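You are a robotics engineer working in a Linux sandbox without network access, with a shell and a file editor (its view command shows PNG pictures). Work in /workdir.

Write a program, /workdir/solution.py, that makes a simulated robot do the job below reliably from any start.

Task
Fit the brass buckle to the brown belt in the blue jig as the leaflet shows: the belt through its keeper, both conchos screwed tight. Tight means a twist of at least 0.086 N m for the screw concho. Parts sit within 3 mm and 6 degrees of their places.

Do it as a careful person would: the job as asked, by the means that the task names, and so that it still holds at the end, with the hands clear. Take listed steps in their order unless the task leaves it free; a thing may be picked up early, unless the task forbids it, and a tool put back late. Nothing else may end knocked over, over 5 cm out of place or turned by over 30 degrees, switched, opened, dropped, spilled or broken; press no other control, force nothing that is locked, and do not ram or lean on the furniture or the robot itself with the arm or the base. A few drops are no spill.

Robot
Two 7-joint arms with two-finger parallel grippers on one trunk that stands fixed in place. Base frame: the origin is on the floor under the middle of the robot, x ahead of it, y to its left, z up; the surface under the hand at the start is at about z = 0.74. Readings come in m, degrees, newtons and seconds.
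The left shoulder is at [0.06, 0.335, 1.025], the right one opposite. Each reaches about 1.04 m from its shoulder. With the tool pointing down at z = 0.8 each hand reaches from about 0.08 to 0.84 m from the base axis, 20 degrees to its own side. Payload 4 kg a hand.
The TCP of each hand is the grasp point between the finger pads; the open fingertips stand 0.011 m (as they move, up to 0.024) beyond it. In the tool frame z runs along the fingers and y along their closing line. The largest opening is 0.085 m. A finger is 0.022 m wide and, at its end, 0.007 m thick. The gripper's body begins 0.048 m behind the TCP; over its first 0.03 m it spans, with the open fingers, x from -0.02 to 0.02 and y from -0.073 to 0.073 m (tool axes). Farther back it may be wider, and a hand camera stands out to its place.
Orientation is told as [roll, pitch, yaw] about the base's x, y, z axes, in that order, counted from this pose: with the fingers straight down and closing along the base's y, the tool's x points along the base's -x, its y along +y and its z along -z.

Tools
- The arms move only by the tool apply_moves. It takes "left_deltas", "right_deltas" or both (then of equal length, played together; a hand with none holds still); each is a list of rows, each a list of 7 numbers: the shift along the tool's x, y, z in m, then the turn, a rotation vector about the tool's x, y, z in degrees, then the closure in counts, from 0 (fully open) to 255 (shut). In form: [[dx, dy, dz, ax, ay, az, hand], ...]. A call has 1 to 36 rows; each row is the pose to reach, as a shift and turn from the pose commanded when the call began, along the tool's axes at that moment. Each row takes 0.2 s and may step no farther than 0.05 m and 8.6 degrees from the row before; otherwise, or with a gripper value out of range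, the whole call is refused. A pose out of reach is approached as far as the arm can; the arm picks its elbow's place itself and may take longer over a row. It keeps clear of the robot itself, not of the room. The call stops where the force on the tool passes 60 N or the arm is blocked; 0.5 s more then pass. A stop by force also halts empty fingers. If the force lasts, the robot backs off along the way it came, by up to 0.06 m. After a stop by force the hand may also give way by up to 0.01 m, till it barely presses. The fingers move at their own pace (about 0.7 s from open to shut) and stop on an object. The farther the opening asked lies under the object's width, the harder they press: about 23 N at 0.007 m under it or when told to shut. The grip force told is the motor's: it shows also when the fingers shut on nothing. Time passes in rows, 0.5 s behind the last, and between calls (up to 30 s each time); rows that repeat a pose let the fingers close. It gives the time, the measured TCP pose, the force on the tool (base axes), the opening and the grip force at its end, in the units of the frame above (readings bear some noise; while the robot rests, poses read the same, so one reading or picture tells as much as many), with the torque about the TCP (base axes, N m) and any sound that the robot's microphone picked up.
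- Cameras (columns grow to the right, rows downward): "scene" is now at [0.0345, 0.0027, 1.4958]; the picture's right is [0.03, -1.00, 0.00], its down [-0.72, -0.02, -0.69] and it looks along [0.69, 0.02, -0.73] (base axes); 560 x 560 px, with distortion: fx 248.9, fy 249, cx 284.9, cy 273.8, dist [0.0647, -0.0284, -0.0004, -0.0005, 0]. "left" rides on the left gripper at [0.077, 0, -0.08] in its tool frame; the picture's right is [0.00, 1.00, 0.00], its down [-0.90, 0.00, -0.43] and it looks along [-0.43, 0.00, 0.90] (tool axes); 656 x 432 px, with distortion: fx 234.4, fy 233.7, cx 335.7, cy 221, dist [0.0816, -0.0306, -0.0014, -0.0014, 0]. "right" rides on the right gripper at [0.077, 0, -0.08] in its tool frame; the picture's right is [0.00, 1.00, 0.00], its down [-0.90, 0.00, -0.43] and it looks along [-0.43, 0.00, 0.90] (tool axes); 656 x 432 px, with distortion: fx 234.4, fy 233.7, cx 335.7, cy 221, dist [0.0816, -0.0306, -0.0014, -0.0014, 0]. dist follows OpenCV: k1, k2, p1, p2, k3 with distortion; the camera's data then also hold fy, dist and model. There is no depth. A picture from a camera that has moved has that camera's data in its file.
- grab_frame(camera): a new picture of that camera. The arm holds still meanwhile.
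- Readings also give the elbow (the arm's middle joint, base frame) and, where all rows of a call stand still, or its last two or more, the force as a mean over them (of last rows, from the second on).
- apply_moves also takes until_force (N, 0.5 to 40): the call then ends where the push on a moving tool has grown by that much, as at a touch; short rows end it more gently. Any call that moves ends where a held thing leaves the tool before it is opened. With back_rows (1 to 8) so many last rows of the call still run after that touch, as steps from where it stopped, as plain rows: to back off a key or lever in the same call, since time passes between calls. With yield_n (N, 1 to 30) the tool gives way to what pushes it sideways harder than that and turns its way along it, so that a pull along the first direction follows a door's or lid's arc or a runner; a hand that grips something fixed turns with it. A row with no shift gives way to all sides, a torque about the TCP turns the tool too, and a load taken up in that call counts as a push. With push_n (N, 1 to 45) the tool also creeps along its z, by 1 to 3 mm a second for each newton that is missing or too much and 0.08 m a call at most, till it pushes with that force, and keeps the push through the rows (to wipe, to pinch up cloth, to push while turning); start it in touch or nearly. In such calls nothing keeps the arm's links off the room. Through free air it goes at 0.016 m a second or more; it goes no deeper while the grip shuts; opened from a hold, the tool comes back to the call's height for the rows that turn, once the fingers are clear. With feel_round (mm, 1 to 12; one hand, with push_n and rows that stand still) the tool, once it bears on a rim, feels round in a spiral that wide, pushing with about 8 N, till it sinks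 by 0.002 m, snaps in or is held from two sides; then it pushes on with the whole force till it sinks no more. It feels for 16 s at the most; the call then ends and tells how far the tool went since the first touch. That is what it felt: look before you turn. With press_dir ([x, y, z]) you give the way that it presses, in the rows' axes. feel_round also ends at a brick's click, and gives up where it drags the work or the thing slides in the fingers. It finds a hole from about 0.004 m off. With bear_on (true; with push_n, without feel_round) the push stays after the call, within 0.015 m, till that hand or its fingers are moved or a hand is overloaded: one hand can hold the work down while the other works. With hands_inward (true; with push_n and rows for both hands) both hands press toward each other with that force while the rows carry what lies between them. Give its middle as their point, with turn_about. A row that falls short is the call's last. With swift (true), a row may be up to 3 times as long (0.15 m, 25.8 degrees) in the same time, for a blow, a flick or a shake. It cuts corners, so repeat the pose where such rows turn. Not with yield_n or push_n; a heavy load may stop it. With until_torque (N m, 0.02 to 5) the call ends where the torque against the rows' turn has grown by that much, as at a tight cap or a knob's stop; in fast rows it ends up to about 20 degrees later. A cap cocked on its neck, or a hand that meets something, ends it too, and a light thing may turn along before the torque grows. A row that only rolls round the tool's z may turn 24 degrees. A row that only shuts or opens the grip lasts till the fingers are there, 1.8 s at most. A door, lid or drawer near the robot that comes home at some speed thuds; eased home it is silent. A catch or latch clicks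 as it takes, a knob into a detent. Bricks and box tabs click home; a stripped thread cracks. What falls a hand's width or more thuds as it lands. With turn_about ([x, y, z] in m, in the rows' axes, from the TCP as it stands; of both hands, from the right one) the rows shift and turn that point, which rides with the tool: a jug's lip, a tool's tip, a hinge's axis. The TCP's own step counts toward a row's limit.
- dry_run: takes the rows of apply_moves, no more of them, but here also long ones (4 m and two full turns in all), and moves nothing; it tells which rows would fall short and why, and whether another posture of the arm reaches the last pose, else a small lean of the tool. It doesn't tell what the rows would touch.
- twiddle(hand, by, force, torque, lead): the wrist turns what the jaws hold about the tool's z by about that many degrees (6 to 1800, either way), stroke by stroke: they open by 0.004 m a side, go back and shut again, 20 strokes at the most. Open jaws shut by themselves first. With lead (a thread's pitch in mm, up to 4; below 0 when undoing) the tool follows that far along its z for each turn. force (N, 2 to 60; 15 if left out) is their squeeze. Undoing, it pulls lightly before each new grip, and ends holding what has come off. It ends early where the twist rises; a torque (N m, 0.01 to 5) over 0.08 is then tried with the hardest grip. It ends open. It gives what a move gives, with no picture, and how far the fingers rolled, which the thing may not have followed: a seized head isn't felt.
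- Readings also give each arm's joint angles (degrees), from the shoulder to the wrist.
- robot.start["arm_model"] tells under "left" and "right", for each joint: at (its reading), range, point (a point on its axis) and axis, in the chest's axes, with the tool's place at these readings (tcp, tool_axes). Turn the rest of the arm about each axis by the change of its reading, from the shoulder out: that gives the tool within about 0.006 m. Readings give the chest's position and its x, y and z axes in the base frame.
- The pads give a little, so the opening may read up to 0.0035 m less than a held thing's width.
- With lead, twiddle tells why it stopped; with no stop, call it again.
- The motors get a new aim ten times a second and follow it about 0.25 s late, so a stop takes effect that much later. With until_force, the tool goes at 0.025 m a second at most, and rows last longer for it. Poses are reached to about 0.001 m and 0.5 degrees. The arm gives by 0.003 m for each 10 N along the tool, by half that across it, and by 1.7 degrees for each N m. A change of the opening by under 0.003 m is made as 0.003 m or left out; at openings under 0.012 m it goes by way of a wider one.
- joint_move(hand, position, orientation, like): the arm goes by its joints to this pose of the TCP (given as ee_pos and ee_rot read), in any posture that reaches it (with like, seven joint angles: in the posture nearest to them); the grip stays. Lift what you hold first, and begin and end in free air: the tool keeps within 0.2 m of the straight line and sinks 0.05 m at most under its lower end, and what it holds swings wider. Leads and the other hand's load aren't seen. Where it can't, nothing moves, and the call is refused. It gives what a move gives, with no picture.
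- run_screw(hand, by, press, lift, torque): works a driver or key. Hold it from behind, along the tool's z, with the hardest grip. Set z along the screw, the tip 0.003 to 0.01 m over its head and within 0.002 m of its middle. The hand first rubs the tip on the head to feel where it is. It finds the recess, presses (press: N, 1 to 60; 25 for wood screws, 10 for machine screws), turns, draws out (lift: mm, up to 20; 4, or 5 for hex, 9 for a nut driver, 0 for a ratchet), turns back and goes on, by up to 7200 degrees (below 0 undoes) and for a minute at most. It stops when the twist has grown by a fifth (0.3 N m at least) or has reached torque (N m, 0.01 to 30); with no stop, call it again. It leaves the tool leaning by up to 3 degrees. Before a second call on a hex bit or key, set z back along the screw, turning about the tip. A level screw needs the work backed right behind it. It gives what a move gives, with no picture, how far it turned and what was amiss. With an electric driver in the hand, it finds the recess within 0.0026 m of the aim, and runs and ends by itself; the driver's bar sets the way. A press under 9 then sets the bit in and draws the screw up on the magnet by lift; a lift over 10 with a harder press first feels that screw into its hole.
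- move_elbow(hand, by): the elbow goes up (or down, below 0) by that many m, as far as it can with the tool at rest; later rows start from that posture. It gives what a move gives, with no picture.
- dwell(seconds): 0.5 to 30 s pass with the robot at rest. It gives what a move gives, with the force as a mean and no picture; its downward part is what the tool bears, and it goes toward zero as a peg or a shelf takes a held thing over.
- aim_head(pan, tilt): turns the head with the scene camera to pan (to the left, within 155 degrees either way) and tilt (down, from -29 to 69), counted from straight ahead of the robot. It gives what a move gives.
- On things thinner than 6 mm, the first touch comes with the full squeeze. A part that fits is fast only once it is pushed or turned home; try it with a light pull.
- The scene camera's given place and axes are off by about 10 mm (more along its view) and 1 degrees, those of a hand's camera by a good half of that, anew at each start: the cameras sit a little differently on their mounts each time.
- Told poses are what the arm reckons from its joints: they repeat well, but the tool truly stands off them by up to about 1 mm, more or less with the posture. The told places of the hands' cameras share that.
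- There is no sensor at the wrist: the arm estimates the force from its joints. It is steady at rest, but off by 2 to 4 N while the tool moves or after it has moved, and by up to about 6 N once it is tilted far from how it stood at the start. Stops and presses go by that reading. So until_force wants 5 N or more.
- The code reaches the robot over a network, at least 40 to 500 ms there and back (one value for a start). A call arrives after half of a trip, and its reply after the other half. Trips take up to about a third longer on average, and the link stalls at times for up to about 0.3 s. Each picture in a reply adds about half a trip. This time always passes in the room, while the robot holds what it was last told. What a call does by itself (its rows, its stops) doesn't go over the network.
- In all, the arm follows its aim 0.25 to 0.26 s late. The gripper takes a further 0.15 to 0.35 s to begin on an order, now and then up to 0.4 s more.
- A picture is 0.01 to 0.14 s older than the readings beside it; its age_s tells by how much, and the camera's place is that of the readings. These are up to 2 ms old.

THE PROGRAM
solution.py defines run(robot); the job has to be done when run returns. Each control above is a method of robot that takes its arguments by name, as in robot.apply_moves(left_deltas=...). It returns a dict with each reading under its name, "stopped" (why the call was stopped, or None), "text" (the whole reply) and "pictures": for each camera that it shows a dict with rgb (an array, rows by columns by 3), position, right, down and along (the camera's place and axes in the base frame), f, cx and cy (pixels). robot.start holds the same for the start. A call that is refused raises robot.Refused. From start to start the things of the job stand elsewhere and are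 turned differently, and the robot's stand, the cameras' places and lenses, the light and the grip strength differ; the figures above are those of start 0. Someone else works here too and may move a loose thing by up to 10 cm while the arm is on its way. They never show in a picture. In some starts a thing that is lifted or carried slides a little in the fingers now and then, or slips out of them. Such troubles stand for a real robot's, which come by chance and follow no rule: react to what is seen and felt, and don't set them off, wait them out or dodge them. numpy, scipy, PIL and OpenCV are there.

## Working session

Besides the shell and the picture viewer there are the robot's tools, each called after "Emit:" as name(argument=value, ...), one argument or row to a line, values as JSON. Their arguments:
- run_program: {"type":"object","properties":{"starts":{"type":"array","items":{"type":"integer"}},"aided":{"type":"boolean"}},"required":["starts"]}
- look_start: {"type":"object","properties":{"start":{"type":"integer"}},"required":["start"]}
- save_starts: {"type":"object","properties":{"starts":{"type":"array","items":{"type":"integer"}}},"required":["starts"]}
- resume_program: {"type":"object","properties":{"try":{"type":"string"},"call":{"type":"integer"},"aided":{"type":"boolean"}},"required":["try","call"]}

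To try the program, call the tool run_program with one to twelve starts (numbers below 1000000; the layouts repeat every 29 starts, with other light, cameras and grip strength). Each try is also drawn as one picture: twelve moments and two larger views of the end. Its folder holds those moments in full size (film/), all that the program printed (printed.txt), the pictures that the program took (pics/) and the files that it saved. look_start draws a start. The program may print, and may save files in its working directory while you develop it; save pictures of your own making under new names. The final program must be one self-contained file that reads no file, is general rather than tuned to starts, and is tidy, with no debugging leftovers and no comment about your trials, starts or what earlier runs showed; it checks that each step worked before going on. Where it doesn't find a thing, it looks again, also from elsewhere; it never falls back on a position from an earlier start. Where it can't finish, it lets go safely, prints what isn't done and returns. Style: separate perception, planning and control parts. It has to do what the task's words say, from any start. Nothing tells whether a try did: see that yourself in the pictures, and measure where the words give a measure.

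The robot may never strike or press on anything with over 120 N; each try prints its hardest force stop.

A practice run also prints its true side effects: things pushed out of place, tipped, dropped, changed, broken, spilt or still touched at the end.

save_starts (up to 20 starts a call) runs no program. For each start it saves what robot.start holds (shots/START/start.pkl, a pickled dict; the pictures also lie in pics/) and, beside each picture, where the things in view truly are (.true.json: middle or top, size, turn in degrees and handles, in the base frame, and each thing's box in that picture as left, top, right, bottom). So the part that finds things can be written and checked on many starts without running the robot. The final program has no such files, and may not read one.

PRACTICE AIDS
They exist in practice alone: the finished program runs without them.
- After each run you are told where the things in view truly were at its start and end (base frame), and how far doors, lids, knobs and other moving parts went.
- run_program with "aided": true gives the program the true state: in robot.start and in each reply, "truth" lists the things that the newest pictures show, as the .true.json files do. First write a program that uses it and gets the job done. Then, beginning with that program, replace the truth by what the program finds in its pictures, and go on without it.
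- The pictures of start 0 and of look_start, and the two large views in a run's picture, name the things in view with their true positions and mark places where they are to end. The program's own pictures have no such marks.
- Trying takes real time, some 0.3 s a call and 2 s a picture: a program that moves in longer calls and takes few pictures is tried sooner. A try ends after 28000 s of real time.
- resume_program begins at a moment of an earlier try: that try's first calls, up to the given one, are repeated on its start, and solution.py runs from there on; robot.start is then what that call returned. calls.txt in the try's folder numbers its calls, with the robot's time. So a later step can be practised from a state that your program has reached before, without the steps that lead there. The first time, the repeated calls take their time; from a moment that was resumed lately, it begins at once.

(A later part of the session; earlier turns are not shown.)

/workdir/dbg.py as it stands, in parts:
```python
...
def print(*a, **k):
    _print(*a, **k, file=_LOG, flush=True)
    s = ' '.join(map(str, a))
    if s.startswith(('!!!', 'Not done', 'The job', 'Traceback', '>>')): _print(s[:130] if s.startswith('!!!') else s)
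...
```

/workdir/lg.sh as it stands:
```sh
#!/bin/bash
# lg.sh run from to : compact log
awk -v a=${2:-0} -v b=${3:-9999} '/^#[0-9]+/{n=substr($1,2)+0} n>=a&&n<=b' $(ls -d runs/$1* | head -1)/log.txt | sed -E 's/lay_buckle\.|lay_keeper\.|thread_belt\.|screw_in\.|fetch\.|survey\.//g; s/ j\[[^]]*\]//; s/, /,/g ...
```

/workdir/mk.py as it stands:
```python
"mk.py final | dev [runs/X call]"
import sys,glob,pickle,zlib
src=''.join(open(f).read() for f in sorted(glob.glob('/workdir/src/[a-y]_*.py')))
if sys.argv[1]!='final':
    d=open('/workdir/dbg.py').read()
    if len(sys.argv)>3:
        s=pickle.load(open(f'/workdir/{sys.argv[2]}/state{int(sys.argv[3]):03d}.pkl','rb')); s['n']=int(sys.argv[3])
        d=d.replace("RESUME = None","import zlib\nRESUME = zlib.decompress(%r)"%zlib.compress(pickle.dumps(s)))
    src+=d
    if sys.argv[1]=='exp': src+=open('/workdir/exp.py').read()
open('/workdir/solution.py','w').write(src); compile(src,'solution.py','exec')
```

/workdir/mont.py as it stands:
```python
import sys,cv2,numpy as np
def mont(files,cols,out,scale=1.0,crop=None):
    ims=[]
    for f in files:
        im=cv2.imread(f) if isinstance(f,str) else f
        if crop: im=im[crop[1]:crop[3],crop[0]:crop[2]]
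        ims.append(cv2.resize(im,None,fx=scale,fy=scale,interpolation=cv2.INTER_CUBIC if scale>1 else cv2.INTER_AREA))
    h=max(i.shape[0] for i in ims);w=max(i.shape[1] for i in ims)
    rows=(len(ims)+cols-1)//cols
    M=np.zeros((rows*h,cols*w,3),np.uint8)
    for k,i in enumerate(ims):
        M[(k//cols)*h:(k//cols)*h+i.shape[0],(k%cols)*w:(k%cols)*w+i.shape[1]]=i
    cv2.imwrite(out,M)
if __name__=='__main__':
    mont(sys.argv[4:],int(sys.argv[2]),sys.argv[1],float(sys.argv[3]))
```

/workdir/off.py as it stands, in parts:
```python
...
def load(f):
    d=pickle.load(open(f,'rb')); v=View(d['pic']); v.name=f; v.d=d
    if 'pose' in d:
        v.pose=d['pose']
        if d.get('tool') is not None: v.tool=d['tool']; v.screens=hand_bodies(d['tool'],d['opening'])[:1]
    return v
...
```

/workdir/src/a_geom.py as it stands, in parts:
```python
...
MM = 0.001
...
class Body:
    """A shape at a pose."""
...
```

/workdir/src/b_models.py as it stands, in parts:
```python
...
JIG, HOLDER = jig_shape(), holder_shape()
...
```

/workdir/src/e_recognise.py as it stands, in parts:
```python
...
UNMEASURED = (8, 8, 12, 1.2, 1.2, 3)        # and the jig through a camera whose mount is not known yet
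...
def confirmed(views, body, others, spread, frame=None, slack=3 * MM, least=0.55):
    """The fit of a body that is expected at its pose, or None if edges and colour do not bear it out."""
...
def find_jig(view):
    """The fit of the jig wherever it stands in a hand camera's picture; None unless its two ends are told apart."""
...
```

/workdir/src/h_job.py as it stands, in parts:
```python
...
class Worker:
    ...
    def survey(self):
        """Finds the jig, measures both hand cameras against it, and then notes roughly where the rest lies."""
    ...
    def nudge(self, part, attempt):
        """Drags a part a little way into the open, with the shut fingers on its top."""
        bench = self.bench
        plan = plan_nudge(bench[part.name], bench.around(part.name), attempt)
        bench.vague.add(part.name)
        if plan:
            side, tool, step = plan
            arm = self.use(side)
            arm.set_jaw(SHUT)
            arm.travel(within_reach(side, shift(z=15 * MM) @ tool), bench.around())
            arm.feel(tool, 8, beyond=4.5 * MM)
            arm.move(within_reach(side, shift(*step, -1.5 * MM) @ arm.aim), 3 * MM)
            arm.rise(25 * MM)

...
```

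```bash
cd /workdir && X='|zzz' W=200 ./lg.sh 047_start74 156 182 | grep -E "nudge|short" | head -20; python3 - <<'EOF'
import pickle,numpy as np,glob
for f in sorted(glob.glob('runs/047_start74/v*.pkl'))[:2]:
    d=pickle.load(open(f,'rb')); print(f,[t for t in d['truth'] if 'concho' in t['name']])
EOF
```

```text
#157 378s r nudge.set_jaw [630.1,14.5,876.1] [0.2,19.9,-149.0] F[0.4,1.5,-1.6] o0.0/25
#158 381s r nudge.travel [616.3,-78.6,796.4] [-0.4,0.0,-155.3] F[-0.2,-0.3,-1.0] o0.0/25
#159 386s r nudge.feel [617.0,-78.2,781.6] [0.2,0.2,-155.9] F[1.9,1.4,5.8] o0.0/22
#160 387s r nudge.feel.move [615.9,-78.7,781.8] [0.1,-0.1,-155.9] F[1.3,1.5,-0.6] o0.0/22
     short -0.0
#161 391s r nudge.move [571.1,-79.3,780.0] [0.1,-0.1,-155.8] F[0.7,0.3,-1.7] o0.0/25
#162 393s r nudge.rise.move [570.8,-78.4,805.1] [0.1,-0.1,-155.9] F[0.8,0.1,-1.9] o0.0/24
     plan nudge ('right','[619.7,-78.6,781.6] h24.2 t180.0',array([-0.039, 0.022]))
     plan nudge ('right','[619.7,-78.6,781.6] h24.2 t180.0',array([-0.039, 0.022]))
#176 434s r nudge.set_jaw [481.3,12.6,868.5] [0.2,19.8,-156.0] F[-1.6,1.1,-1.0] o0.0/25
#177 438s r nudge.travel [619.9,-78.5,796.5] [0.1,0.1,-155.6] F[-0.5,0.6,0.0] o0.0/25
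#178 443s r nudge.feel [621.2,-78.0,781.7] [0.1,0.4,-155.6] F[0.8,0.9,5.0] o0.0/22
#179 444s r nudge.feel.move [619.8,-78.2,781.9] [0.1,0.1,-155.6] F[-0.3,1.2,-0.5] o0.0/22
     short 0.1
#180 448s r nudge.move [580.8,-55.8,781.2] [0.1,0.2,-155.6] F[-0.2,1.3,-2.3] o0.0/25
#181 450s r nudge.rise.move [580.9,-56.1,806.1] [0.1,0.2,-155.6] F[0.3,1.3,-2.1] o0.0/24
runs/047_start74/v167.pkl [{'name': 'screw concho', 'centre': [0.619, -0.079, 0.749], 'size': [0.022, 0.022, 0.018], 'yaw': -57.0, 'tilt': 180, 'foot_top_z': [0.74, 0.758]}, {'name': 'screw concho', 'centre': [0.705, -0.216, 0.758], 'size': [0.022, 0.022, 0.018], 'yaw': -90.0, 'tilt': 0, 'foot_top_z': [0.749, 0.767]}]
runs/047_start74/v169.pkl [{'name': 'screw concho', 'centre': [0.619, -0.079, 0.749], 'size': [0.022, 0.022, 0.018], 'yaw': -57.0, 'tilt': 180, 'foot_top_z': [0.74, 0.758]}, {'name': 'screw concho', 'centre': [0.705, -0.216, 0.758], 'size': [0.022, 0.022, 0.018], 'yaw': -90.0, 'tilt': 0, 'foot_top_z': [0.749, 0.767]}]
```

```bash
cd /workdir && sed -i 's/shift(\*step, -1.5 \* MM) @ arm.aim), 3 \* MM)/shift(*step, -2.5 * MM) @ arm.aim), 3 * MM)/' src/h_job.py && grep -n "step, -2.5" src/h_job.py && python3 mk.py dev && cp -r src old/src_048
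```

```text
292:            arm.move(within_reach(side, shift(*step, -2.5 * MM) @ arm.aim), 3 * MM)
```

Emit:
run_program(
  starts=[88,89,90,91,92,93,94,95,96,97],
  aided=true,
)

```text
start 88: the program ran to its end; ended at 649 s after 212 calls; force stops 0; side effects: none; picture: runs/048_start88/film.png
truly, at the start (base frame, m): brass buckle middle [0.51, 0.246, 0.744], turned 137.0 degrees; belt keeper middle [0.571, 0.377, 0.747], turned 123.0 degrees; drilled belt strap middle [0.487, 0.052, 0.773], turned -107.0 degrees; screw concho middle [0.655, -0.114, 0.758], turned -90.0 degrees; screw concho middle [0.655, -0.166, 0.758], turned -90.0 degrees; brass buckle prong middle [0.543, 0.216, 0.751], turned to -0.0 degrees (shut 0.0, open 75.0); thumb nut middle [0.555, 0.575, 0.747], turned -90.0 degrees
truly, at the end (base frame, m): brass buckle middle [0.655, 0.152, 0.765], turned -89.0 degrees; belt keeper middle [0.655, 0.061, 0.769], turned 90.0 degrees; drilled belt strap middle [0.655, 0.07, 0.797], turned -90.0 degrees; screw concho middle [0.655, 0.142, 0.77], turned 10.0 degrees; thumb nut middle [0.555, 0.575, 0.747], turned -90.0 degrees; thumb nut middle [0.555, 0.65, 0.747], turned -90.0 degrees; stop pin middle [0.63, 0.645, 0.761], turned -90.0 degrees; drive punch middle [0.72, 0.595, 0.782], turned -90.0 degrees; drive punch middle [0.72, 0.523, 0.782], turned -90.0 degrees; drive punch middle [0.72, 0.631, 0.782], turned -90.0 degrees; drive punch middle [0.72, 0.667, 0.782], turned -90.0 degrees
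truly, parts that move: brass buckle prong turns from 0 (shut) to 75 (open) degrees: -0 at the start, -0 to -0 on the way, -0 at the end
The job is done.

start 89: the program ran to its end; ended at 671 s after 228 calls; force stops 0; side effects: none; picture: runs/048_start89/film.png
truly, at the start (base frame, m): brass buckle middle [0.568, 0.056, 0.744], turned -41.0 degrees; belt keeper middle [0.718, 0.087, 0.747], turned 38.0 degrees; drilled belt strap middle [0.565, -0.249, 0.773], turned -111.0 degrees; screw concho middle [0.705, -0.314, 0.758], turned -90.0 degrees; screw concho middle [0.705, -0.366, 0.758], turned -90.0 degrees; brass buckle prong middle [0.535, 0.085, 0.751], turned to -0.0 degrees (shut 0.0, open 75.0); thumb nut middle [0.605, 0.375, 0.747], turned -90.0 degrees; drive punch middle [0.77, 0.323, 0.782], turned -90.0 degrees; drive punch middle [0.77, 0.359, 0.782], turned -90.0 degrees; drive punch middle [0.77, 0.395, 0.782], turned -90.0 degrees; thumb nut middle [0.605, 0.45, 0.747], turned -90.0 degrees; stop pin middle [0.68, 0.445, 0.761], turned -90.0 degrees
truly, at the end (base frame, m): brass buckle middle [0.705, -0.048, 0.765], turned -90.0 degrees; belt keeper middle [0.706, -0.138, 0.769], turned 90.0 degrees; drilled belt strap middle [0.706, -0.13, 0.797], turned -89.0 degrees; screw concho middle [0.705, -0.058, 0.77], turned 43.0 degrees; screw concho middle [0.705, -0.102, 0.77], turned 40.0 degrees; thumb nut middle [0.605, 0.45, 0.747], turned -90.0 degrees; thumb nut middle [0.605, 0.375, 0.747], turned -90.0 degrees; stop pin middle [0.68, 0.445, 0.761], turned -90.0 degrees; drive punch middle [0.77, 0.467, 0.782], turned -90.0 degrees; drive punch middle [0.77, 0.431, 0.782], turned -90.0 degrees
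truly, parts that move: brass buckle prong turns from 0 (shut) to 75 (open) degrees: -0 at the start, -0 to -0 on the way, -0 at the end
!!! TROUBLE at 61: the keeper is no longer where it was seen
The job is done.

start 90: the program ran to its end; ended at 2127 s after 751 calls; force stops 0; side effects: none; picture: runs/048_start90/film.png
truly, at the start (base frame, m): brass buckle middle [0.788, 0.283, 0.744], turned -172.0 degrees; belt keeper middle [0.583, 0.129, 0.747], turned 67.0 degrees; drilled belt strap middle [0.561, -0.13, 0.773], turned -124.0 degrees; screw concho middle [0.705, -0.214, 0.758], turned -90.0 degrees; screw concho middle [0.705, -0.266, 0.758], turned -90.0 degrees
truly, at the end (base frame, m): brass buckle middle [0.705, 0.052, 0.764], turned -90.0 degrees; belt keeper middle [0.705, -0.039, 0.769], turned 90.0 degrees; drilled belt strap middle [0.764, -0.16, 0.767], turned -94.0 degrees; screw concho middle [0.705, -0.214, 0.758], turned -90.0 degrees; screw concho middle [0.705, -0.266, 0.758], turned -90.0 degrees; drive punch middle [0.77, 0.459, 0.782], turned -90.0 degrees; drive punch middle [0.77, 0.495, 0.782], turned -90.0 degrees; stop pin middle [0.68, 0.545, 0.761], turned -90.0 degrees; drive punch middle [0.77, 0.423, 0.782], turned -90.0 degrees; drive punch middle [0.77, 0.531, 0.782], turned -90.0 degrees; thumb nut middle [0.605, 0.475, 0.747], turned -90.0 degrees; drive punch middle [0.77, 0.567, 0.782], turned -90.0 degrees; thumb nut middle [0.605, 0.55, 0.747], turned -90.0 degrees; punching leaflet middle [0.974, 0.78, 0.873], turned -90.0 degrees
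truly, parts that move: brass buckle prong turns from 0 (shut) to 75 (open) degrees: -0 at the start, -0 to -0 on the way, -0 at the end
!!! TROUBLE at 38: stopped in row 10 (left hand): the held thing left the tool; the commanded pose is now the measured one
!!! TROUBLE at 76: the jig is not where it should be in the picture
!!! TROUBLE at 132: the keeper is no longer where it was seen
!!! TROUBLE at 182: the keeper is no longer where it was seen
!!! TROUBLE at 232: the keeper is no longer where it was seen
!!! TROUBLE at 281: the keeper is no longer where it was seen
!!! TROUBLE at 295: stopped in row 28 (left hand): the held thing left the tool; the commanded pose is now the measured one
!!! TROUBLE at 329: the keeper lies otherwise than it seemed
!!! TROUBLE at 383: the jig is not where it should be in the picture
!!! TROUBLE at 446: the jig is not where it should be in the picture
!!! TROUBLE at 508: the jig is not where it should be in the picture
!!! TROUBLE at 511: stopped in row 26 (right hand): the held thing left the tool; the commanded pose is now the measured one
!!! TROUBLE at 561: the keeper is no longer where it was seen
!!! TROUBLE at 606: the belt is no longer where it was seen
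!!! TROUBLE at 666: the jig is not where it should be in the picture
!!! TROUBLE at 667: there is no room to lay the belt down
!!! TROUBLE at 711: the belt is no longer where it was seen
!!! TROUBLE at 727: the belt lies otherwise than it seemed
!!! TROUBLE at 734: the belt is no longer where it was seen
!!! TROUBLE at 749: the belt is no longer where it was seen

start 91: the program ran to its end; ended at 656 s after 219 calls; force stops 0; side effects: none; picture: runs/048_start91/film.png
truly, at the start (base frame, m): brass buckle middle [0.537, 0.115, 0.744], turned -80.0 degrees; belt keeper middle [0.79, -0.018, 0.747], turned -93.0 degrees; drilled belt strap middle [0.547, -0.123, 0.773], turned -123.0 degrees; screw concho middle [0.705, -0.214, 0.758], turned -90.0 degrees; screw concho middle [0.705, -0.266, 0.758], turned -90.0 degrees; brass buckle prong middle [0.529, 0.159, 0.751], turned to -0.0 degrees (shut 0.0, open 75.0)
truly, at the end (base frame, m): brass buckle middle [0.705, 0.052, 0.765], turned -90.0 degrees; belt keeper middle [0.705, -0.038, 0.769], turned -90.0 degrees; drilled belt strap middle [0.704, -0.029, 0.797], turned -90.0 degrees; screw concho middle [0.705, 0.042, 0.77], turned 30.0 degrees; screw concho middle [0.705, -0.002, 0.77], turned 31.0 degrees; thumb nut middle [0.605, 0.55, 0.747], turned -90.0 degrees; thumb nut middle [0.605, 0.475, 0.747], turned -90.0 degrees; stop pin middle [0.68, 0.545, 0.761], turned -90.0 degrees; drive punch middle [0.77, 0.567, 0.782], turned -90.0 degrees; drive punch middle [0.77, 0.531, 0.782], turned -90.0 degrees; drive punch middle [0.77, 0.495, 0.782], turned -90.0 degrees; drive punch middle [0.77, 0.459, 0.782], turned -90.0 degrees; drive punch middle [0.77, 0.423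, 0.782], turned -90.0 degrees
truly, parts that move: brass buckle prong turns from 0 (shut) to 75 (open) degrees: -0 at the start, -0 to -0 on the way, -0 at the end
!!! TROUBLE at 63: the keeper is no longer where it was seen
The job is done.

start 92: the program ran to its end; ended at 698 s after 242 calls; force stops 0; side effects: none; picture: runs/048_start92/film.png
truly, at the start (base frame, m): brass buckle middle [0.642, 0.261, 0.744], turned -13.0 degrees; belt keeper middle [0.592, 0.013, 0.747], turned -21.0 degrees; drilled belt strap middle [0.606, -0.135, 0.773], turned -88.0 degrees; screw concho middle [0.705, -0.164, 0.758], turned -90.0 degrees; screw concho middle [0.705, -0.216, 0.758], turned -90.0 degrees; brass buckle prong middle [0.598, 0.271, 0.751], turned to -0.0 degrees (shut 0.0, open 75.0)
truly, at the end (base frame, m): brass buckle middle [0.705, 0.102, 0.765], turned -90.0 degrees; belt keeper middle [0.705, 0.012, 0.769], turned -90.0 degrees; drilled belt strap middle [0.705, 0.02, 0.797], turned -90.0 degrees; screw concho middle [0.705, 0.092, 0.77], turned 47.0 degrees; screw concho middle [0.705, 0.048, 0.77], turned 42.0 degrees; thumb nut middle [0.605, 0.525, 0.747], turned -90.0 degrees; thumb nut middle [0.605, 0.6, 0.747], turned -90.0 degrees; stop pin middle [0.68, 0.595, 0.761], turned -90.0 degrees; drive punch middle [0.77, 0.545, 0.782], turned -90.0 degrees; drive punch middle [0.77, 0.581, 0.782], turned -90.0 degrees; drive punch middle [0.77, 0.509, 0.782], turned -90.0 degrees; drive punch middle [0.77, 0.617, 0.782], turned -90.0 degrees; drive punch middle [0.77, 0.473, 0.782], turned -90.0 degrees
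truly, parts that move: brass buckle prong turns from 0 (shut) to 75 (open) degrees: -0 at the start, -0 to -0 on the way, -0 at the end
!!! TROUBLE at 58: stopped in row 17 (left hand): the held thing left the tool; the commanded pose is now the measured one
The job is done.

start 93: the program ran to its end; ended at 614 s after 211 calls; force stops 0; side effects: none; picture: runs/048_start93/film.png
truly, at the start (base frame, m): brass buckle middle [0.582, 0.287, 0.744], turned -28.0 degrees; belt keeper middle [0.714, 0.263, 0.747], turned 82.0 degrees; drilled belt strap middle [0.637, 0.077, 0.773], turned -73.0 degrees; screw concho middle [0.755, -0.164, 0.758], turned -90.0 degrees; screw concho middle [0.755, -0.216, 0.758], turned -90.0 degrees; brass buckle prong middle [0.543, 0.308, 0.751], turned to -0.0 degrees (shut 0.0, open 75.0); thumb nut middle [0.655, 0.525, 0.747], turned -90.0 degrees
truly, at the end (base frame, m): brass buckle middle [0.755, 0.102, 0.765], turned -90.0 degrees; belt keeper middle [0.755, 0.012, 0.769], turned -90.0 degrees; drilled belt strap middle [0.755, 0.02, 0.797], turned -90.0 degrees; screw concho middle [0.755, 0.092, 0.77], turned 40.0 degrees; thumb nut middle [0.655, 0.525, 0.747], turned -90.0 degrees; thumb nut middle [0.655, 0.6, 0.747], turned -90.0 degrees
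truly, parts that move: brass buckle prong turns from 0 (shut) to 75 (open) degrees: -0 at the start, -0 to -0 on the way, -0 at the end
The job is done.

start 94: the program ran to its end; ended at 791 s after 265 calls; force stops 0; side effects: none; picture: runs/048_start94/film.png
truly, at the start (base frame, m): brass buckle middle [0.556, 0.232, 0.744], turned 147.0 degrees; belt keeper middle [0.675, 0.296, 0.747], turned 88.0 degrees; drilled belt strap middle [0.564, -0.014, 0.773], turned -81.0 degrees; screw concho middle [0.705, -0.164, 0.758], turned -90.0 degrees; screw concho middle [0.705, -0.216, 0.758], turned -90.0 degrees; brass buckle prong middle [0.593, 0.207, 0.751], turned to -0.0 degrees (shut 0.0, open 75.0); thumb nut middle [0.605, 0.525, 0.747], turned -90.0 degrees
truly, at the end (base frame, m): brass buckle middle [0.705, 0.102, 0.765], turned -90.0 degrees; belt keeper middle [0.705, 0.011, 0.769], turned 90.0 degrees; drilled belt strap middle [0.706, 0.02, 0.797], turned -89.0 degrees; screw concho middle [0.705, 0.092, 0.77], turned 27.0 degrees; screw concho middle [0.705, 0.048, 0.77], turned -121.0 degrees; thumb nut middle [0.605, 0.525, 0.747], turned -90.0 degrees; thumb nut middle [0.605, 0.6, 0.747], turned -90.0 degrees; stop pin middle [0.68, 0.595, 0.761], turned -90.0 degrees; drive punch middle [0.77, 0.545, 0.782], turned -90.0 degrees; drive punch middle [0.77, 0.581, 0.782], turned -90.0 degrees; drive punch middle [0.77, 0.509, 0.782], turned -90.0 degrees; drive punch middle [0.77, 0.617, 0.782], turned -90.0 degrees; drive punch middle [0.77, 0.473, 0.782], turned -90.0 degrees
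truly, parts that move: brass buckle prong turns from 0 (shut) to 75 (open) degrees: -0 at the start, -0 to -0 on the way, -0 at the end
!!! TROUBLE at 105: stopped in row 15 (right hand): the held thing left the tool; the commanded pose is now the measured one
!!! TROUBLE at 203: stopped in row 13 (right hand): the held thing left the tool; the commanded pose is now the measured one
The job is done.

start 95: the program ran to its end; ended at 642 s after 213 calls; force stops 0; side effects: none; picture: runs/048_start95/film.png
truly, at the start (base frame, m): brass buckle middle [0.538, 0.258, 0.744], turned -36.0 degrees; belt keeper middle [0.614, 0.373, 0.747], turned -28.0 degrees; drilled belt strap middle [0.549, 0.074, 0.773], turned -78.0 degrees; screw concho middle [0.705, -0.114, 0.758], turned -90.0 degrees; screw concho middle [0.705, -0.166, 0.758], turned -90.0 degrees; brass buckle prong middle [0.502, 0.284, 0.751], turned to -0.0 degrees (shut 0.0, open 75.0); thumb nut middle [0.605, 0.575, 0.747], turned -90.0 degrees
truly, at the end (base frame, m): brass buckle middle [0.705, 0.153, 0.765], turned -90.0 degrees; belt keeper middle [0.705, 0.062, 0.769], turned -90.0 degrees; drilled belt strap middle [0.705, 0.07, 0.797], turned -90.0 degrees; screw concho middle [0.705, 0.143, 0.77], turned 14.0 degrees; screw concho middle [0.705, 0.099, 0.77], turned 23.0 degrees; thumb nut middle [0.605, 0.575, 0.747], turned -90.0 degrees; thumb nut middle [0.605, 0.65, 0.747], turned -90.0 degrees; stop pin middle [0.68, 0.645, 0.761], turned -90.0 degrees; drive punch middle [0.77, 0.559, 0.782], turned -90.0 degrees; drive punch middle [0.77, 0.595, 0.782], turned -90.0 degrees; drive punch middle [0.77, 0.523, 0.782], turned -90.0 degrees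; drive punch middle [0.77, 0.631, 0.782], turned -90.0 degrees; drive punch middle [0.77, 0.667, 0.782], turned -90.0 degrees
truly, parts that move: brass buckle prong turns from 0 (shut) to 75 (open) degrees: -0 at the start, -0 to -0 on the way, -0 at the end
!!! TROUBLE at 54: the keeper is no longer where it was seen
The job is done.

start 96: the program ran to its end; ended at 961 s after 312 calls; force stops 0; side effects: none; picture: runs/048_start96/film.png
truly, at the start (base frame, m): brass buckle middle [0.56, 0.357, 0.744], turned -178.0 degrees; belt keeper middle [0.521, 0.167, 0.747], turned 173.0 degrees; drilled belt strap middle [0.504, -0.01, 0.773], turned -96.0 degrees; screw concho middle [0.705, -0.164, 0.758], turned -90.0 degrees; screw concho middle [0.705, -0.216, 0.758], turned -90.0 degrees; brass buckle prong middle [0.605, 0.359, 0.751], turned to -0.0 degrees (shut 0.0, open 75.0); thumb nut middle [0.605, 0.525, 0.747], turned -90.0 degrees
truly, at the end (base frame, m): brass buckle middle [0.705, 0.102, 0.765], turned -90.0 degrees; belt keeper middle [0.705, 0.011, 0.769], turned 90.0 degrees; drilled belt strap middle [0.706, 0.02, 0.797], turned -90.0 degrees; screw concho middle [0.705, 0.092, 0.77], turned 22.0 degrees; screw concho middle [0.705, 0.048, 0.77], turned 25.0 degrees; thumb nut middle [0.605, 0.525, 0.747], turned -90.0 degrees; thumb nut middle [0.605, 0.6, 0.747], turned -90.0 degrees; stop pin middle [0.68, 0.595, 0.761], turned -90.0 degrees; drive punch middle [0.77, 0.545, 0.782], turned -90.0 degrees; drive punch middle [0.77, 0.581, 0.782], turned -90.0 degrees; drive punch middle [0.77, 0.509, 0.782], turned -90.0 degrees; drive punch middle [0.77, 0.617, 0.782], turned -90.0 degrees;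 drive punch middle [0.77, 0.473, 0.782], turned -90.0 degrees
truly, parts that move: brass buckle prong turns from 0 (shut) to 75 (open) degrees: -0 at the start, -0 to -0 on the way, -0 at the end
!!! TROUBLE at 62: stopped in row 8 (right hand): the held thing left the tool; the commanded pose is now the measured one
!!! TROUBLE at 115: stopped in row 17 (right hand): the held thing left the tool; the commanded pose is now the measured one
!!! TROUBLE at 132: stopped in row 12 (right hand): the held thing left the tool; the commanded pose is now the measured one
!!! TROUBLE at 171: stopped in row 4 (right hand): the held thing left the tool; the commanded pose is now the measured one
The job is done.

start 97: the program ran to its end; ended at 643 s after 217 calls; force stops 0; side effects: none; picture: runs/048_start97/film.png
truly, at the start (base frame, m): brass buckle middle [0.609, 0.159, 0.744], turned -104.0 degrees; belt keeper middle [0.612, 0.014, 0.747], turned -146.0 degrees; drilled belt strap middle [0.581, -0.188, 0.773], turned -71.0 degrees; screw concho middle [0.705, -0.314, 0.758], turned -90.0 degrees; screw concho middle [0.705, -0.366, 0.758], turned -90.0 degrees; brass buckle prong middle [0.62, 0.203, 0.751], turned to -0.0 degrees (shut 0.0, open 75.0); drive punch middle [0.77, 0.323, 0.782], turned -90.0 degrees
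truly, at the end (base frame, m): brass buckle middle [0.705, -0.048, 0.765], turned -90.0 degrees; belt keeper middle [0.705, -0.138, 0.769], turned -90.0 degrees; drilled belt strap middle [0.706, -0.129, 0.797], turned -90.0 degrees; screw concho middle [0.705, -0.058, 0.77], turned 33.0 degrees; screw concho middle [0.705, -0.102, 0.77], turned 26.0 degrees; thumb nut middle [0.605, 0.45, 0.747], turned -90.0 degrees; thumb nut middle [0.605, 0.375, 0.747], turned -90.0 degrees; stop pin middle [0.68, 0.445, 0.761], turned -90.0 degrees; drive punch middle [0.77, 0.467, 0.782], turned -90.0 degrees; drive punch middle [0.77, 0.431, 0.782], turned -90.0 degrees
truly, parts that move: brass buckle prong turns from 0 (shut) to 75 (open) degrees: -0 at the start, -0 to -0 on the way, -0 at the end
The job is done.
```

```bash
cd /workdir; W=210 ./lg.sh 048_start90 0 135 | grep -v "calibrate\|search jig" | cut -c1-200 | head -120
```

```text
=== STEP after call 0: survey
#1 8s l overview.park.travel [401.9,538.7,1003.1] [0.0,0.1,-156.8] F[1.6,-3.7,1.8] o85.1/0
#2 9s l overview.park.travel [400.1,559.9,999.9] [-0.1,0.1,-145.2] F[1.1,-2.2,-1.0] o85.1/0
#3 17s r overview.park.travel [404.5,-543.2,1001.6] [-0.3,-0.1,156.8] F[0.5,0.0,0.6] o85.1/0
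#4 19s r overview.park.travel [400.1,-559.7,999.8] [0.2,0.0,145.1] F[1.2,-0.7,-0.7] o85.1/0
#5 20s r overview [400.1,-559.7,999.9] [0.2,0.0,145.1] F[1.3,-0.7,-0.3] o85.1/0
     fit  jig m0.71 c0.96 [718.2,2.8,744.2] h89.5 t0.6 moved 4.3/0.6
     fit  jig m0.53 c0.99 [720.7,-1.4,734.5] h89.4 t2.8 moved 5.3/2.8
     fit  jig m0.71 c0.96 [718.2,2.8,744.2] h89.5 t0.6 moved 4.2/0.6
     fit  jig m0.99 c0.97 [718.2,1.2,744.0] h-90.5 t0.3 moved 4.2/0.4
     fit  jig m0.61 c0.99 [720.5,-1.8,736.2] h-90.5 t1.9 moved 6.5/1.9
     fit  jig m0.99 c0.97 [718.2,1.2,744.0] h-90.5 t0.3 moved 4.1/0.4
     mount [-0.13 -0.49  3.72 -0.26  0.21  0.02] [717.8,0.2,740.0] h-90.5 t0.0 0.02
     fit  jig m0.76 c0.92 [712.2,-4.5,740.2] h-90.5 t0.3 moved 7.3/0.3
     mount [ 6.35  1.91  4.11 -0.18  0.28  0.09] [718.9,-6.9,740.0] h-90.6 t0.0 0.11
     FAIL jig m0.19 c0.83 [720.1,-1.2,738.1] h-91.2 t5.7 moved 6.2/5.7
     fit  jig m0.50 c0.94 [706.3,14.7,742.1] h89.1 t0.6 moved 2.5/0.7
     fit  jig m0.48 c0.95 [706.8,15.9,741.1] h89.1 t0.7 moved 9.1/0.7
     fit  jig m0.46 c0.94 [706.4,14.6,742.0] h89.2 t0.6 moved 5.7/0.6
     fit  jig m0.92 c0.96 [707.4,14.0,739.8] h-90.6 t0.1 moved 1.0/0.2
     fit  jig m0.92 c0.96 [707.4,14.0,739.8] h-90.6 t0.1 moved 8.2/0.2
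     fit  jig m0.92 c0.96 [707.4,14.0,739.8] h-90.6 t0.1 moved 7.8/0.2
     mount [-2.79  4.5   4.24 -0.28 -0.73 10.38] [715.8,-8.9,740.0] h-100.9 t0.0 0.27
     FAIL jig m0.19 c0.81 [715.9,-14.7,741.2] h-99.7 t3.2 moved 5.9/3.4
     fit  jig m0.70 c0.96 [704.0,-8.6,739.9] h79.1 t0.2 moved 2.3/0.4
     fit  jig m0.70 c0.96 [704.0,-8.6,739.9] h79.1 t0.2 moved 8.5/0.4
     fit  jig m0.70 c0.96 [704.0,-8.6,740.0] h79.1 t0.2 moved 8.1/0.4
     fit  jig m0.96 c0.96 [703.7,-10.1,740.1] h-101.0 t0.2 moved 0.7/0.4
     fit  jig m0.96 c0.96 [703.7,-10.1,740.1] h-101.0 t0.2 moved 8.2/0.4
     fit  jig m0.96 c0.96 [703.7,-10.1,740.1] h-101.0 t0.2 moved 7.9/0.4
     mount [-6.6   4.3   4.26 -0.35 -0.24  6.07] [709.5,-5.5,740.0] h-96.6 t0.0 0.4
     fit  jig m0.59 c0.88 [712.4,-1.2,737.5] h-96.1 t1.3 moved 5.7/1.4
     mount [-5.47  3.37  3.98 -0.28 -0.58  8.57] [711.9,-7.4,740.0] h-99.1 t0.0 0.67
     fit  jig m0.68 c0.96 [712.4,2.9,737.8] h90.0 t0.8 moved 2.7/1.0
     fit  jig m0.68 c0.96 [712.4,2.9,737.8] h90.0 t0.8 moved 6.0/1.0
     fit  jig m0.68 c0.96 [712.4,2.9,737.8] h90.0 t0.8 moved 10.3/1.0
     fit  jig m0.98 c0.97 [712.3,1.3,737.7] h-90.0 t0.5 moved 2.3/0.9
     fit  jig m0.98 c0.97 [712.3,1.3,737.7] h-90.0 t0.5 moved 5.7/0.9
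     fit  jig m0.99 c0.97 [712.3,1.3,737.7] h-90.0 t0.5 moved 10.3/0.9
     mount [-0.13  0.01 -2.54 -0.39  0.25  0.02] [710.7,1.1,740.0] h-90.0 t0.0 0.01
     fit  jig m0.97 c0.96 [707.0,4.7,739.9] h-90.0 t0.2 moved 5.2/0.2
     mount [ 3.04  3.77 -2.22 -0.39  0.31  0.05] [705.7,-0.2,740.0] h-90.0 t0.0 0.05
     fit  jig m0.81 c0.96 [705.6,-0.0,739.6] h-90.0 t0.2 moved 0.4/0.2
     mount [ 2.79  3.82 -2.3  -0.41  0.36  0.11] [705.6,-0.3,740.0] h-90.1 t0.0 0.13
     fit  jig m0.97 c0.97 [705.8,0.2,740.1] h-90.1 t0.3 moved 0.5/0.3
     mount [ 2.71  3.58 -2.32 -0.44  0.38  0.08] [705.7,-0.1,740.0] h-90.0 t0.0 0.18
     fit  jig m0.85 c0.96 [705.4,-0.2,739.7] h-90.1 t0.2 moved 0.4/0.2
     mount [ 2.69  3.5  -2.37 -0.47  0.39 -0.01] [705.7,-0.1,740.0] h-90.0 t0.0 0.21
     search belt 0.82 [556.8,-137.1,740.0] h-122.7 t0.0; 0.45 [770.2,495.2,740.0] h-108.0 t0.0;
     search holder 0.48 [708.9,-249.2,740.0] h90.6 t0.0;
     search buckle 0.60 [779.6,286.4,740.0] h-172.0 t0.0; 0.60 [779.6,287.4,740.0] h-170.7 t0.0;
     search keeper 0.75 [574.3,129.0,740.0] h70.7 t0.0; 0.50 [590.6,556.0,740.0] h158.7 t0.0;
=== STEP after call 27: hunt buckle
#28 114s l hunt.sight.view_of.travel [691.6,291.1,866.3] [-0.1,19.9,176.5] F[0.0,-1.9,-0.3] o85.1/0
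     search buckle 0.87 [787.9,282.5,740.0] h-172.0 t0.0;
     fit  buckle m0.84 c0.97 [788.4,283.1,740.0] h-171.6 t0.0 moved 0.8/0.4 | true [0.788,0.283] z0.74 h-172.0 t0
     FAIL buckle m0.22 c0.51 [788.6,282.8,736.3] h7.8 t0.4 moved 3.7/0.4 | true [0.788,0.283] z0.74 h-172.0 t0
=== STEP after call 29: move_on buckle
     plan buckle FINAL[l f8 p12 r0 w46/64 c0.5 d0 [788.4,283.1,740.0] h-171.6 t0.0][l f90 p12 r0 w46/64 c1.4 d0 [705.6,51.3,760.0] h-90.0 t0.0] 0s
#31 120s l move_on.pick.travel [822.7,289.3,785.4] [0.1,12.1,-171.5] F[0.6,-0.4,-2.2] o64.2/0
     fit  buckle m0.72 c0.98 [787.6,282.5,739.5] h-171.8 t0.1 moved 1.1/0.2 | true [0.788,0.283] z0.74 h-172.0 t0
     again [787.6,282.5,740.0] h-171.8 t0.1 | true [0.788,0.283] z0.74 h-172.0 t0
#33 122s l move_on.pick.move [822.0,287.7,786.2] [0.1,12.1,-171.5] F[0.7,0.7,-2.6] o64.2/0
#34 124s l move_on.pick.feel [821.9,286.9,763.4] [0.1,12.1,-172.0] F[0.4,-0.2,0.5] o64.2/0
     short -0.7
#36 128s l move_on.carry.move [821.5,286.6,780.9] [-0.2,11.8,-172.0] F[-0.5,-1.1,-2.1] o46.0/39
     held buckle m0.61 [787.7,281.3,756.7] h-172.1 t0.3 d[0.5,0.2,0.2] | true [0.788,0.282] z0.756 h-172.0 t1
#38 132s l move_on.carry.travel [769.2,196.0,805.8] [0.0,12.4,-135.1] F[0.6,0.2,-0.8] o31.2/2 stopped in row 10 (left hand): the held thing left the tool; the commanded pose is now the measured one
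!!! TROUBLE at 38: stopped in row 10 (left hand): the held thing left the tool; the commanded pose is now the measured one
stopped in row 10 (left hand): the held thing left the tool; the commanded pose is now the measured one
=== STEP after call 38: recover
#39 133s r recover.free_hand [399.4,-559.7,1000.4] [-0.1,-0.1,144.9] F[0.1,-0.3,0.0] o85.1/0
#41 136s l recover.free_hand.rise.move [769.2,196.0,836.2] [0.0,12.4,-135.1] F[1.3,-0.1,-3.3] o9.9/0
=== STEP after call 41: hunt buckle
#43 142s l hunt.sight.view_of.travel [659.6,191.7,866.2] [0.1,19.9,167.1] F[-1.5,-1.3,-0.6] o60.4/0
     search buckle 0.87 [762.2,212.6,740.0] h-154.7 t0.0;
     fit  buckle m0.72 c0.97 [762.6,213.0,739.7] h-154.8 t0.0 moved 0.6/0.1 | true [0.762,0.213] z0.74 h-155.0 t0
     FAIL buckle m0.26 c0.50 [760.9,212.1,739.5] h25.4 t0.1 moved 1.8/0.1 | true [0.762,0.213] z0.74 h-155.0 t0
=== STEP after call 44: review
=== STEP after call 44: move_on buckle
     plan buckle FINAL[l f25 p12 r0 w46/64 c0.2 d0 [762.6,213.0,740.0] h-154.8 t0.0][l f90 p12 r0 w46/64 c1.4 d0 [705.6,51.3,760.0] h-90.0 t0.0] 0s
#46 148s l move_on.pick.travel [793.6,227.4,785.4] [0.0,12.2,-154.8] F[0.5,-1.2,-0.7] o64.2/0
     fit  buckle m0.76 c0.99 [762.0,212.1,739.5] h-154.7 t0.0 moved 1.1/0.1 | true [0.762,0.213] z0.74 h-155.0 t0
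     again [762.0,212.1,740.0] h-154.7 t0.0 | true [0.762,0.213] z0.74 h-155.0 t0
#48 150s l move_on.pick.move [793.9,226.3,785.7] [0.0,12.2,-154.8] F[0.4,-1.2,-1.2] o64.2/0
#49 152s l move_on.pick.feel [792.7,226.5,764.2] [0.0,12.2,-154.8] F[1.6,-1.2,-0.6] o64.2/0
     short 0.2
#51 156s l move_on.carry.move [793.2,226.8,782.2] [0.0,11.9,-154.8] F[0.2,0.2,-4.2] o46.0/39
     held buckle m0.71 [762.3,211.5,757.4] h-154.8 t0.4 d[-0.6,-0.1,0.4] | true [0.763,0.213] z0.757 h-155.0 t0
#53 160s l move_on.carry.travel [704.5,86.1,806.6] [-0.2,11.7,-90.0] F[1.0,0.6,-1.7] o46.0/39
     held buckle m0.77 [705.3,51.9,779.2] h-89.9 t3.6 d[-1.0,0.4,3.8] | true [0.704,0.053] z0.775 h-90.0 t4
     fit  jig m0.68 c0.67 [705.9,-0.5,740.2] h-89.9 t0.1 moved 0.6/0.1
#55 163s l move_on.line_up.move [705.0,86.9,795.0] [0.1,7.9,-89.9] F[1.3,1.2,-3.2] o46.0/39
     held buckle m0.78 [705.9,51.3,769.6] h-90.0 t0.3 d[0.3,0.0,0.5] | true [0.705,0.052] z0.769 h-90.0 t0
     fit  jig m0.67 c0.66 [705.8,-0.7,740.1] h-89.9 t0.2 moved 0.2/0.2
#57 166s l move_on.line_up.move [704.8,86.7,793.5] [0.1,7.5,-89.9] F[1.6,1.1,-3.3] o46.0/39
#58 169s l move_on.sink.touch_down.feel [705.2,86.4,785.7] [0.1,7.6,-89.9] F[0.9,-0.1,0.1] o46.0/38 stopped in row 13 (left hand): force
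     short 0.2
     held buckle m0.78 [705.9,50.5,760.5] h-90.0 t0.1 d[0.2,-0.1,0.6] | true [0.705,0.052] z0.76 h-90.0 t0
     fit  jig m0.70 c0.69 [705.9,-0.6,740.4] h-90.0 t0.3 moved 0.3/0.1
#60 171s l move_on.line_up.move [705.2,86.5,785.7] [0.1,7.6,-89.9] F[0.7,0.0,-0.2] o46.0/39
#62 174s l move_on.rise.move [704.7,87.4,820.8] [0.6,7.6,-89.9] F[0.4,0.3,-3.8] o55.1/0
     fit  jig m0.77 c0.73 [705.9,-0.7,740.1] h-90.0 t0.2 moved 0.3/0.1
     fit  buckle m0.85 c0.97 [705.5,50.4,760.0] h-89.9 t0.1 moved 0.4/0.1 | true [0.705,0.052] z0.76 h-90.0 t0
=== STEP after call 63: hunt keeper
#65 182s l hunt.sight.view_of.travel [492.4,161.0,867.0] [0.3,20.0,159.0] F[2.2,-2.0,-1.0] o60.4/0
     search keeper 0.86 [584.1,128.5,740.0] h66.7 t0.0;
     fit  keeper m0.83 c0.95 [584.3,128.4,740.0] h67.5 t0.0 moved 0.2/0.8 | true [0.583,0.129] z0.74 h67.0 t0
=== STEP after call 66: move_on keeper
     plan keeper FINAL[r f68 p12 r0 w39/57 c0.2 d0 [584.3,128.4,740.0] h67.5 t0.0][r f90 p12 r0 w39/57 c0.3 d0 [705.8,-39.1,761.2] h90.0 t0.2] 0s
#67 187s l move_on.pick.use.park.travel [399.5,560.0,1000.1] [0.1,-0.1,-145.1] F[0.1,-2.4,-0.7] o60.4/0
#69 194s r move_on.pick.travel [584.6,126.8,790.5] [0.1,11.9,-112.5] F[-0.4,-0.4,1.5] o57.4/0
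     fit  keeper m0.75 c0.93 [582.0,135.7,739.9] h61.7 t0.1 moved 7.7/5.8 | true [0.583,0.129] z0.74 h67.0 t0
     again [582.0,135.7,740.0] h61.7 t0.1 | true [0.583,0.129] z0.74 h67.0 t0
#71 196s r move_on.pick.move [581.7,134.5,790.4] [0.0,12.0,-118.3] F[-1.6,-0.6,0.8] o57.4/0
#72 198s r move_on.pick.feel [581.3,134.2,771.4] [0.0,11.9,-118.3] F[-1.1,-0.8,0.4] o57.4/0
     short -0.2
#74 202s r move_on.feel_over.carry.move [580.6,133.8,789.7] [0.0,12.0,-118.3] F[0.6,-1.0,0.8] o39.1/38
#75 206s r move_on.feel_over.carry.travel [705.3,-50.1,814.4] [0.3,12.1,-90.1] F[-0.4,-0.5,0.7] o39.1/39
     held keeper m0.74 [705.3,-47.4,782.5] h85.6 t0.9 d[1.2,0.5,-0.8] | true [0.705,-0.053] z0.783 h94.0 t1
```

```bash
cd /workdir && cat off.py | head -40; nproc; grep "LOOK.*calibrate" runs/048_start90/log.txt | head -12; ls -d runs/04[2348]_* | wc -l
```

```text
"offline helpers"
import pickle,glob,sys,time,json
for _f in sorted(glob.glob('/workdir/src/[a-y]_*.py')): exec(compile(open(_f).read(),_f,'exec'))
from mont import mont
np.set_printoptions(suppress=True,linewidth=200)
U=np.array([1e3,1e3,1e3,57.3,57.3,57.3])
def load(f):
    d=pickle.load(open(f,'rb')); v=View(d['pic']); v.name=f; v.d=d
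    if 'pose' in d:
        v.pose=d['pose']
        if d.get('tool') is not None: v.tool=d['tool']; v.screens=hand_bodies(d['tool'],d['opening'])[:1]
    return v
def overlay(v,bodies,others=(),scale=3,pad=15,gain=1.4,allp=True):
    im=np.clip(cv2.resize(v.rgb,None,fx=scale,fy=scale,interpolation=cv2.INTER_CUBIC)*gain,0,255).astype(np.uint8)[:,:,::-1].copy()
    P=[]
    for b in bodies:
        idx,px,ac,ow,st=clear_edges(v,b,[o for o in [*bodies,*others,*v.screens] if o is not b],margin=0.35 if allp else 2.2)
        P.append(px)
        for p in px: cv2.circle(im,tuple(np.round(((p+0.5)*scale-0.5)*16).astype(int)),12,(0,0,255),-1,cv2.LINE_AA,4)
    P=np.vstack(P)
    if len(P)==0 or pad is None: return im
    lo=np.maximum((P.min(0)-pad)*scale,0).astype(int); hi=((P.max(0)+pad)*scale).astype(int)
    return im[lo[1]:hi[1],lo[0]:hi[0]]
CAM_IN_TOOL=pose((0.0768,0,-0.0805),np.c_[[0,1,0],unit(np.array([-0.9022,0,-0.4312])),unit(np.array([-0.4312,0,0.9022]))])
def truth(s):
    T={}
    for c in ['scene','left','right']:
        for t in json.load(open(f'/workdir/shots/{s}/pics/000_{c}.true.json'))['things']: T[t['name']]=t
    return T
JIGS={0:(.705,0),1:(.655,.1),2:(.705,-.1),3:(.705,0),4:(.705,0),5:(.705,.05),6:(.755,.05),7:(.705,.05),8:(.705,.1),9:(.705,.05),10:(.705,-.1),11:(.705,-.05),12:(.705,.05),13:(.705,.1),14:(.655,-.05),15:(.755,.05),16:(.705,.05),17:(.705,0),18:(.755,-.05),19:(.755,0)}
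2
#8 LOOK right survey.calibrate.view_of
#10 LOOK right survey.calibrate.view_of
#12 LOOK right survey.calibrate.view_of
#14 LOOK right survey.calibrate.view_of
#16 LOOK right survey.calibrate.view_of
#19 LOOK left survey.calibrate.view_of
#21 LOOK left survey.calibrate.view_of
#23 LOOK left survey.calibrate.view_of
#25 LOOK left survey.calibrate.view_of
#27 LOOK left survey.calibrate.view_of
35
```

```bash
cd /workdir && cat > t40.py <<'EOF'
"find_jig on all saved calibration views; store fits in the camera's frame"
exec(open('off.py').read())
import re,os
part=int(sys.argv[1]); out={}
for d in sorted(glob.glob('runs/04[2348]_*'))[part::2]:
    rows=[]
    for n,side in re.findall(r'#(\d+) LOOK (\w+) survey.calibrate',open(d+'/log.txt').read()):
        v=load(f'{d}/v{int(n):03d}.pkl'); t0=time.time(); f=find_jig(v)
        jig=v.d['world']['jig']; g=confirmed([v],Body(JIG,jig),[],UNMEASURED,jig,8*MM)
        rows.append(dict(side=side,told=v.told,pose=v.pose,f=f and (f.pose,f.covariance,f.match),g=g and (g.pose,g.covariance,g.match),t=time.time()-t0))
    out[d]=rows
    print(d[5:],*[f"{r['f'][2] if r['f'] else 0:.2f}/{r['g'][2] if r['g'] else 0:.2f}" for r in rows],flush=True)
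pickle.dump(out,open(f'cal{part}.pkl','wb'))
EOF
(OMP_NUM_THREADS=1 python3 t40.py 0 > c0.txt 2>&1 & OMP_NUM_THREADS=1 python3 t40.py 1 > c1.txt 2>&1; wait); cat c0.txt c1.txt | sort
```

```text
Still running in the background as job /tmp/bash_jobs.1000/8f224ec5ee89 (pid 12207).
```

```bash
cd /workdir && W=200 ./lg.sh 048_start90 505 751 | grep -E "TROUBLE|STEP|plan |again|true" | cut -c1-190 | tail -n 50
```

```text
=== STEP after call 712: hunt belt
     FAIL belt m0.24 c0.81 [771.0,482.6,739.5] h90.7 t0.1 moved 2.0/0.1 | true [0.764,-0.16] z0.739 h-94.0 t91
     FAIL belt m0.12 c0.70 [770.2,479.8,740.2] h-88.9 t0.1 moved 1.1/0.4 | true [0.764,-0.16] z0.739 h-94.0 t91
     FAIL belt m0.35 c0.74 [767.5,489.9,743.0] h90.0 t5.0 moved 1.0/1.1 | true [0.764,-0.16] z0.739 h-94.0 t91
     fit  belt m0.47 c0.76 [768.4,503.0,743.2] h-89.7 t6.8 moved 2.1/1.6 | true [0.764,-0.16] z0.739 h-94.0 t91
     FAIL belt m0.43 c0.74 [767.3,500.2,749.5] h-89.8 t6.5 moved 2.3/2.1 | true [0.764,-0.16] z0.739 h-94.0 t91
     FAIL belt m0.38 c0.75 [768.0,489.0,743.3] h89.9 t7.1 moved 3.2/3.1 | true [0.764,-0.16] z0.739 h-94.0 t91
     fit  belt m0.50 c0.74 [767.7,505.1,743.6] h-90.1 t2.8 moved 3.8/3.2 | true [0.764,-0.16] z0.739 h-94.0 t91
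=== STEP after call 722: review
     fit  buckle m0.79 c0.91 [705.7,51.2,759.8] h-89.8 t0.1 moved 0.2/0.1 | true [0.705,0.052] z0.76 h-90.0 t0
     fit  keeper m0.93 c0.89 [706.0,-39.0,760.8] h90.0 t0.0 moved 0.2/0.1 | true [0.705,-0.039] z0.761 h90.0 t0
=== STEP after call 724: move_on belt
     plan belt STAGE[l f90 p6 r3 w32/50 c2.2 d0 [768.4,503.0,743.2] h-89.7 t6.8][l f-0 p0 r0 w32/50 c0.0 d0 [569.7,220.0,740.0] h180.0 t0.0] 5s
     FAIL belt m0.30 c0.73 [765.7,503.4,743.2] h-90.4 t6.8 moved 2.7/0.7 | true [0.764,-0.16] z0.739 h-94.0 t91
     fit  belt m0.75 c0.78 [764.4,495.0,735.0] h-89.7 t5.8 moved 12.1/12.3 | true [0.764,-0.16] z0.739 h-94.0 t91
     fit  belt m0.76 c0.80 [764.6,504.2,736.0] h-89.5 t7.2 moved 8.2/13.9 | true [0.764,-0.16] z0.739 h-94.0 t91
     again [764.6,504.2,736.0] h-89.5 t7.2 | true [0.764,-0.16] z0.739 h-94.0 t91
!!! TROUBLE at 727: the belt lies otherwise than it seemed
=== STEP after call 727: recover
=== STEP after call 728: review
     fit  buckle m0.76 c0.90 [705.8,50.8,759.8] h-89.8 t0.0 moved 0.2/0.0 | true [0.705,0.052] z0.76 h-90.0 t0
     fit  keeper m0.91 c0.88 [706.1,-39.4,760.7] h89.9 t0.0 moved 0.2/0.1 | true [0.705,-0.039] z0.761 h90.0 t0
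=== STEP after call 731: move_on belt
     plan belt STAGE[l f2 p14 r6 w64/82 c2.0 d0 [764.6,504.2,736.0] h-89.5 t7.2][l f-0 p18 r0 w64/82 c0.3 d0 [540.0,39.7,740.0] h-90.0 t0.0] 8s
     FAIL belt m0.13 c0.78 [769.3,503.8,735.9] h-87.4 t7.3 moved 4.7/2.2 | true [0.764,-0.16] z0.739 h-94.0 t91
     FAIL belt m0.16 c0.79 [768.1,498.4,745.5] h-89.6 t16.9 moved 11.7/11.0 | true [0.764,-0.16] z0.739 h-94.0 t91
     FAIL belt m0.15 c0.60 [778.8,485.3,735.1] h-83.2 t12.5 moved 23.6/13.3 | true [0.764,-0.16] z0.739 h-94.0 t91
     again None
!!! TROUBLE at 734: the belt is no longer where it was seen
=== STEP after call 734: recover
=== STEP after call 735: hunt belt
     FAIL belt m0.19 c0.82 [770.6,509.4,740.3] h-90.3 t0.0 moved 0.8/0.4 | true [0.764,-0.16] z0.739 h-94.0 t91
     FAIL belt m0.11 c0.68 [771.8,512.5,739.8] h90.3 t0.0 moved 2.2/1.0 | true [0.764,-0.16] z0.739 h-94.0 t91
     FAIL belt m0.14 c0.66 [764.7,503.7,738.0] h-90.6 t7.8 moved 2.1/1.7 | true [0.764,-0.16] z0.739 h-94.0 t91
     fit  belt m0.49 c0.75 [767.9,489.8,742.6] h89.7 t5.3 moved 1.9/1.1 | true [0.764,-0.16] z0.739 h-94.0 t91
     fit  belt m0.48 c0.74 [767.9,489.6,743.1] h89.7 t4.7 moved 1.6/0.6 | true [0.764,-0.16] z0.739 h-94.0 t91
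     fit  belt m0.48 c0.73 [767.4,489.0,744.4] h89.8 t3.8 moved 6.8/2.9 | true [0.764,-0.16] z0.739 h-94.0 t91
     fit  belt m0.48 c0.75 [768.2,489.9,742.0] h89.6 t5.8 moved 4.6/3.0 | true [0.764,-0.16] z0.739 h-94.0 t91
=== STEP after call 745: review
     fit  buckle m0.76 c0.90 [705.5,51.0,760.0] h-89.9 t0.1 moved 0.2/0.1 | true [0.705,0.052] z0.76 h-90.0 t0
     fit  keeper m0.91 c0.89 [706.1,-39.2,761.0] h90.0 t0.0 moved 0.3/0.0 | true [0.705,-0.039] z0.761 h90.0 t0
=== STEP after call 747: move_on belt
     plan belt STAGE[l f1 p12 r4 w64/82 c1.9 d0 [767.9,489.6,743.1] h89.7 t4.7][l f90 p9 r0 w64/82 c0.4 d0 [569.7,220.0,740.0] h180.0 t0.0] 6s
     FAIL belt m0.15 c0.69 [766.9,491.0,743.4] h88.4 t4.7 moved 1.7/1.4 | true [0.764,-0.16] z0.739 h-94.0 t91
     FAIL belt m0.15 c0.61 [767.0,479.4,751.0] h96.9 t18.3 moved 13.0/16.5 | true [0.764,-0.16] z0.739 h-94.0 t91
     FAIL belt m0.04 c0.41 [770.2,502.7,767.5] h70.4 t37.4 moved 27.7/43.9 | true [0.764,-0.16] z0.739 h-94.0 t91
     again None
!!! TROUBLE at 749: the belt is no longer where it was seen
=== STEP after call 749: recover
=== STEP after call 750: hunt belt
```

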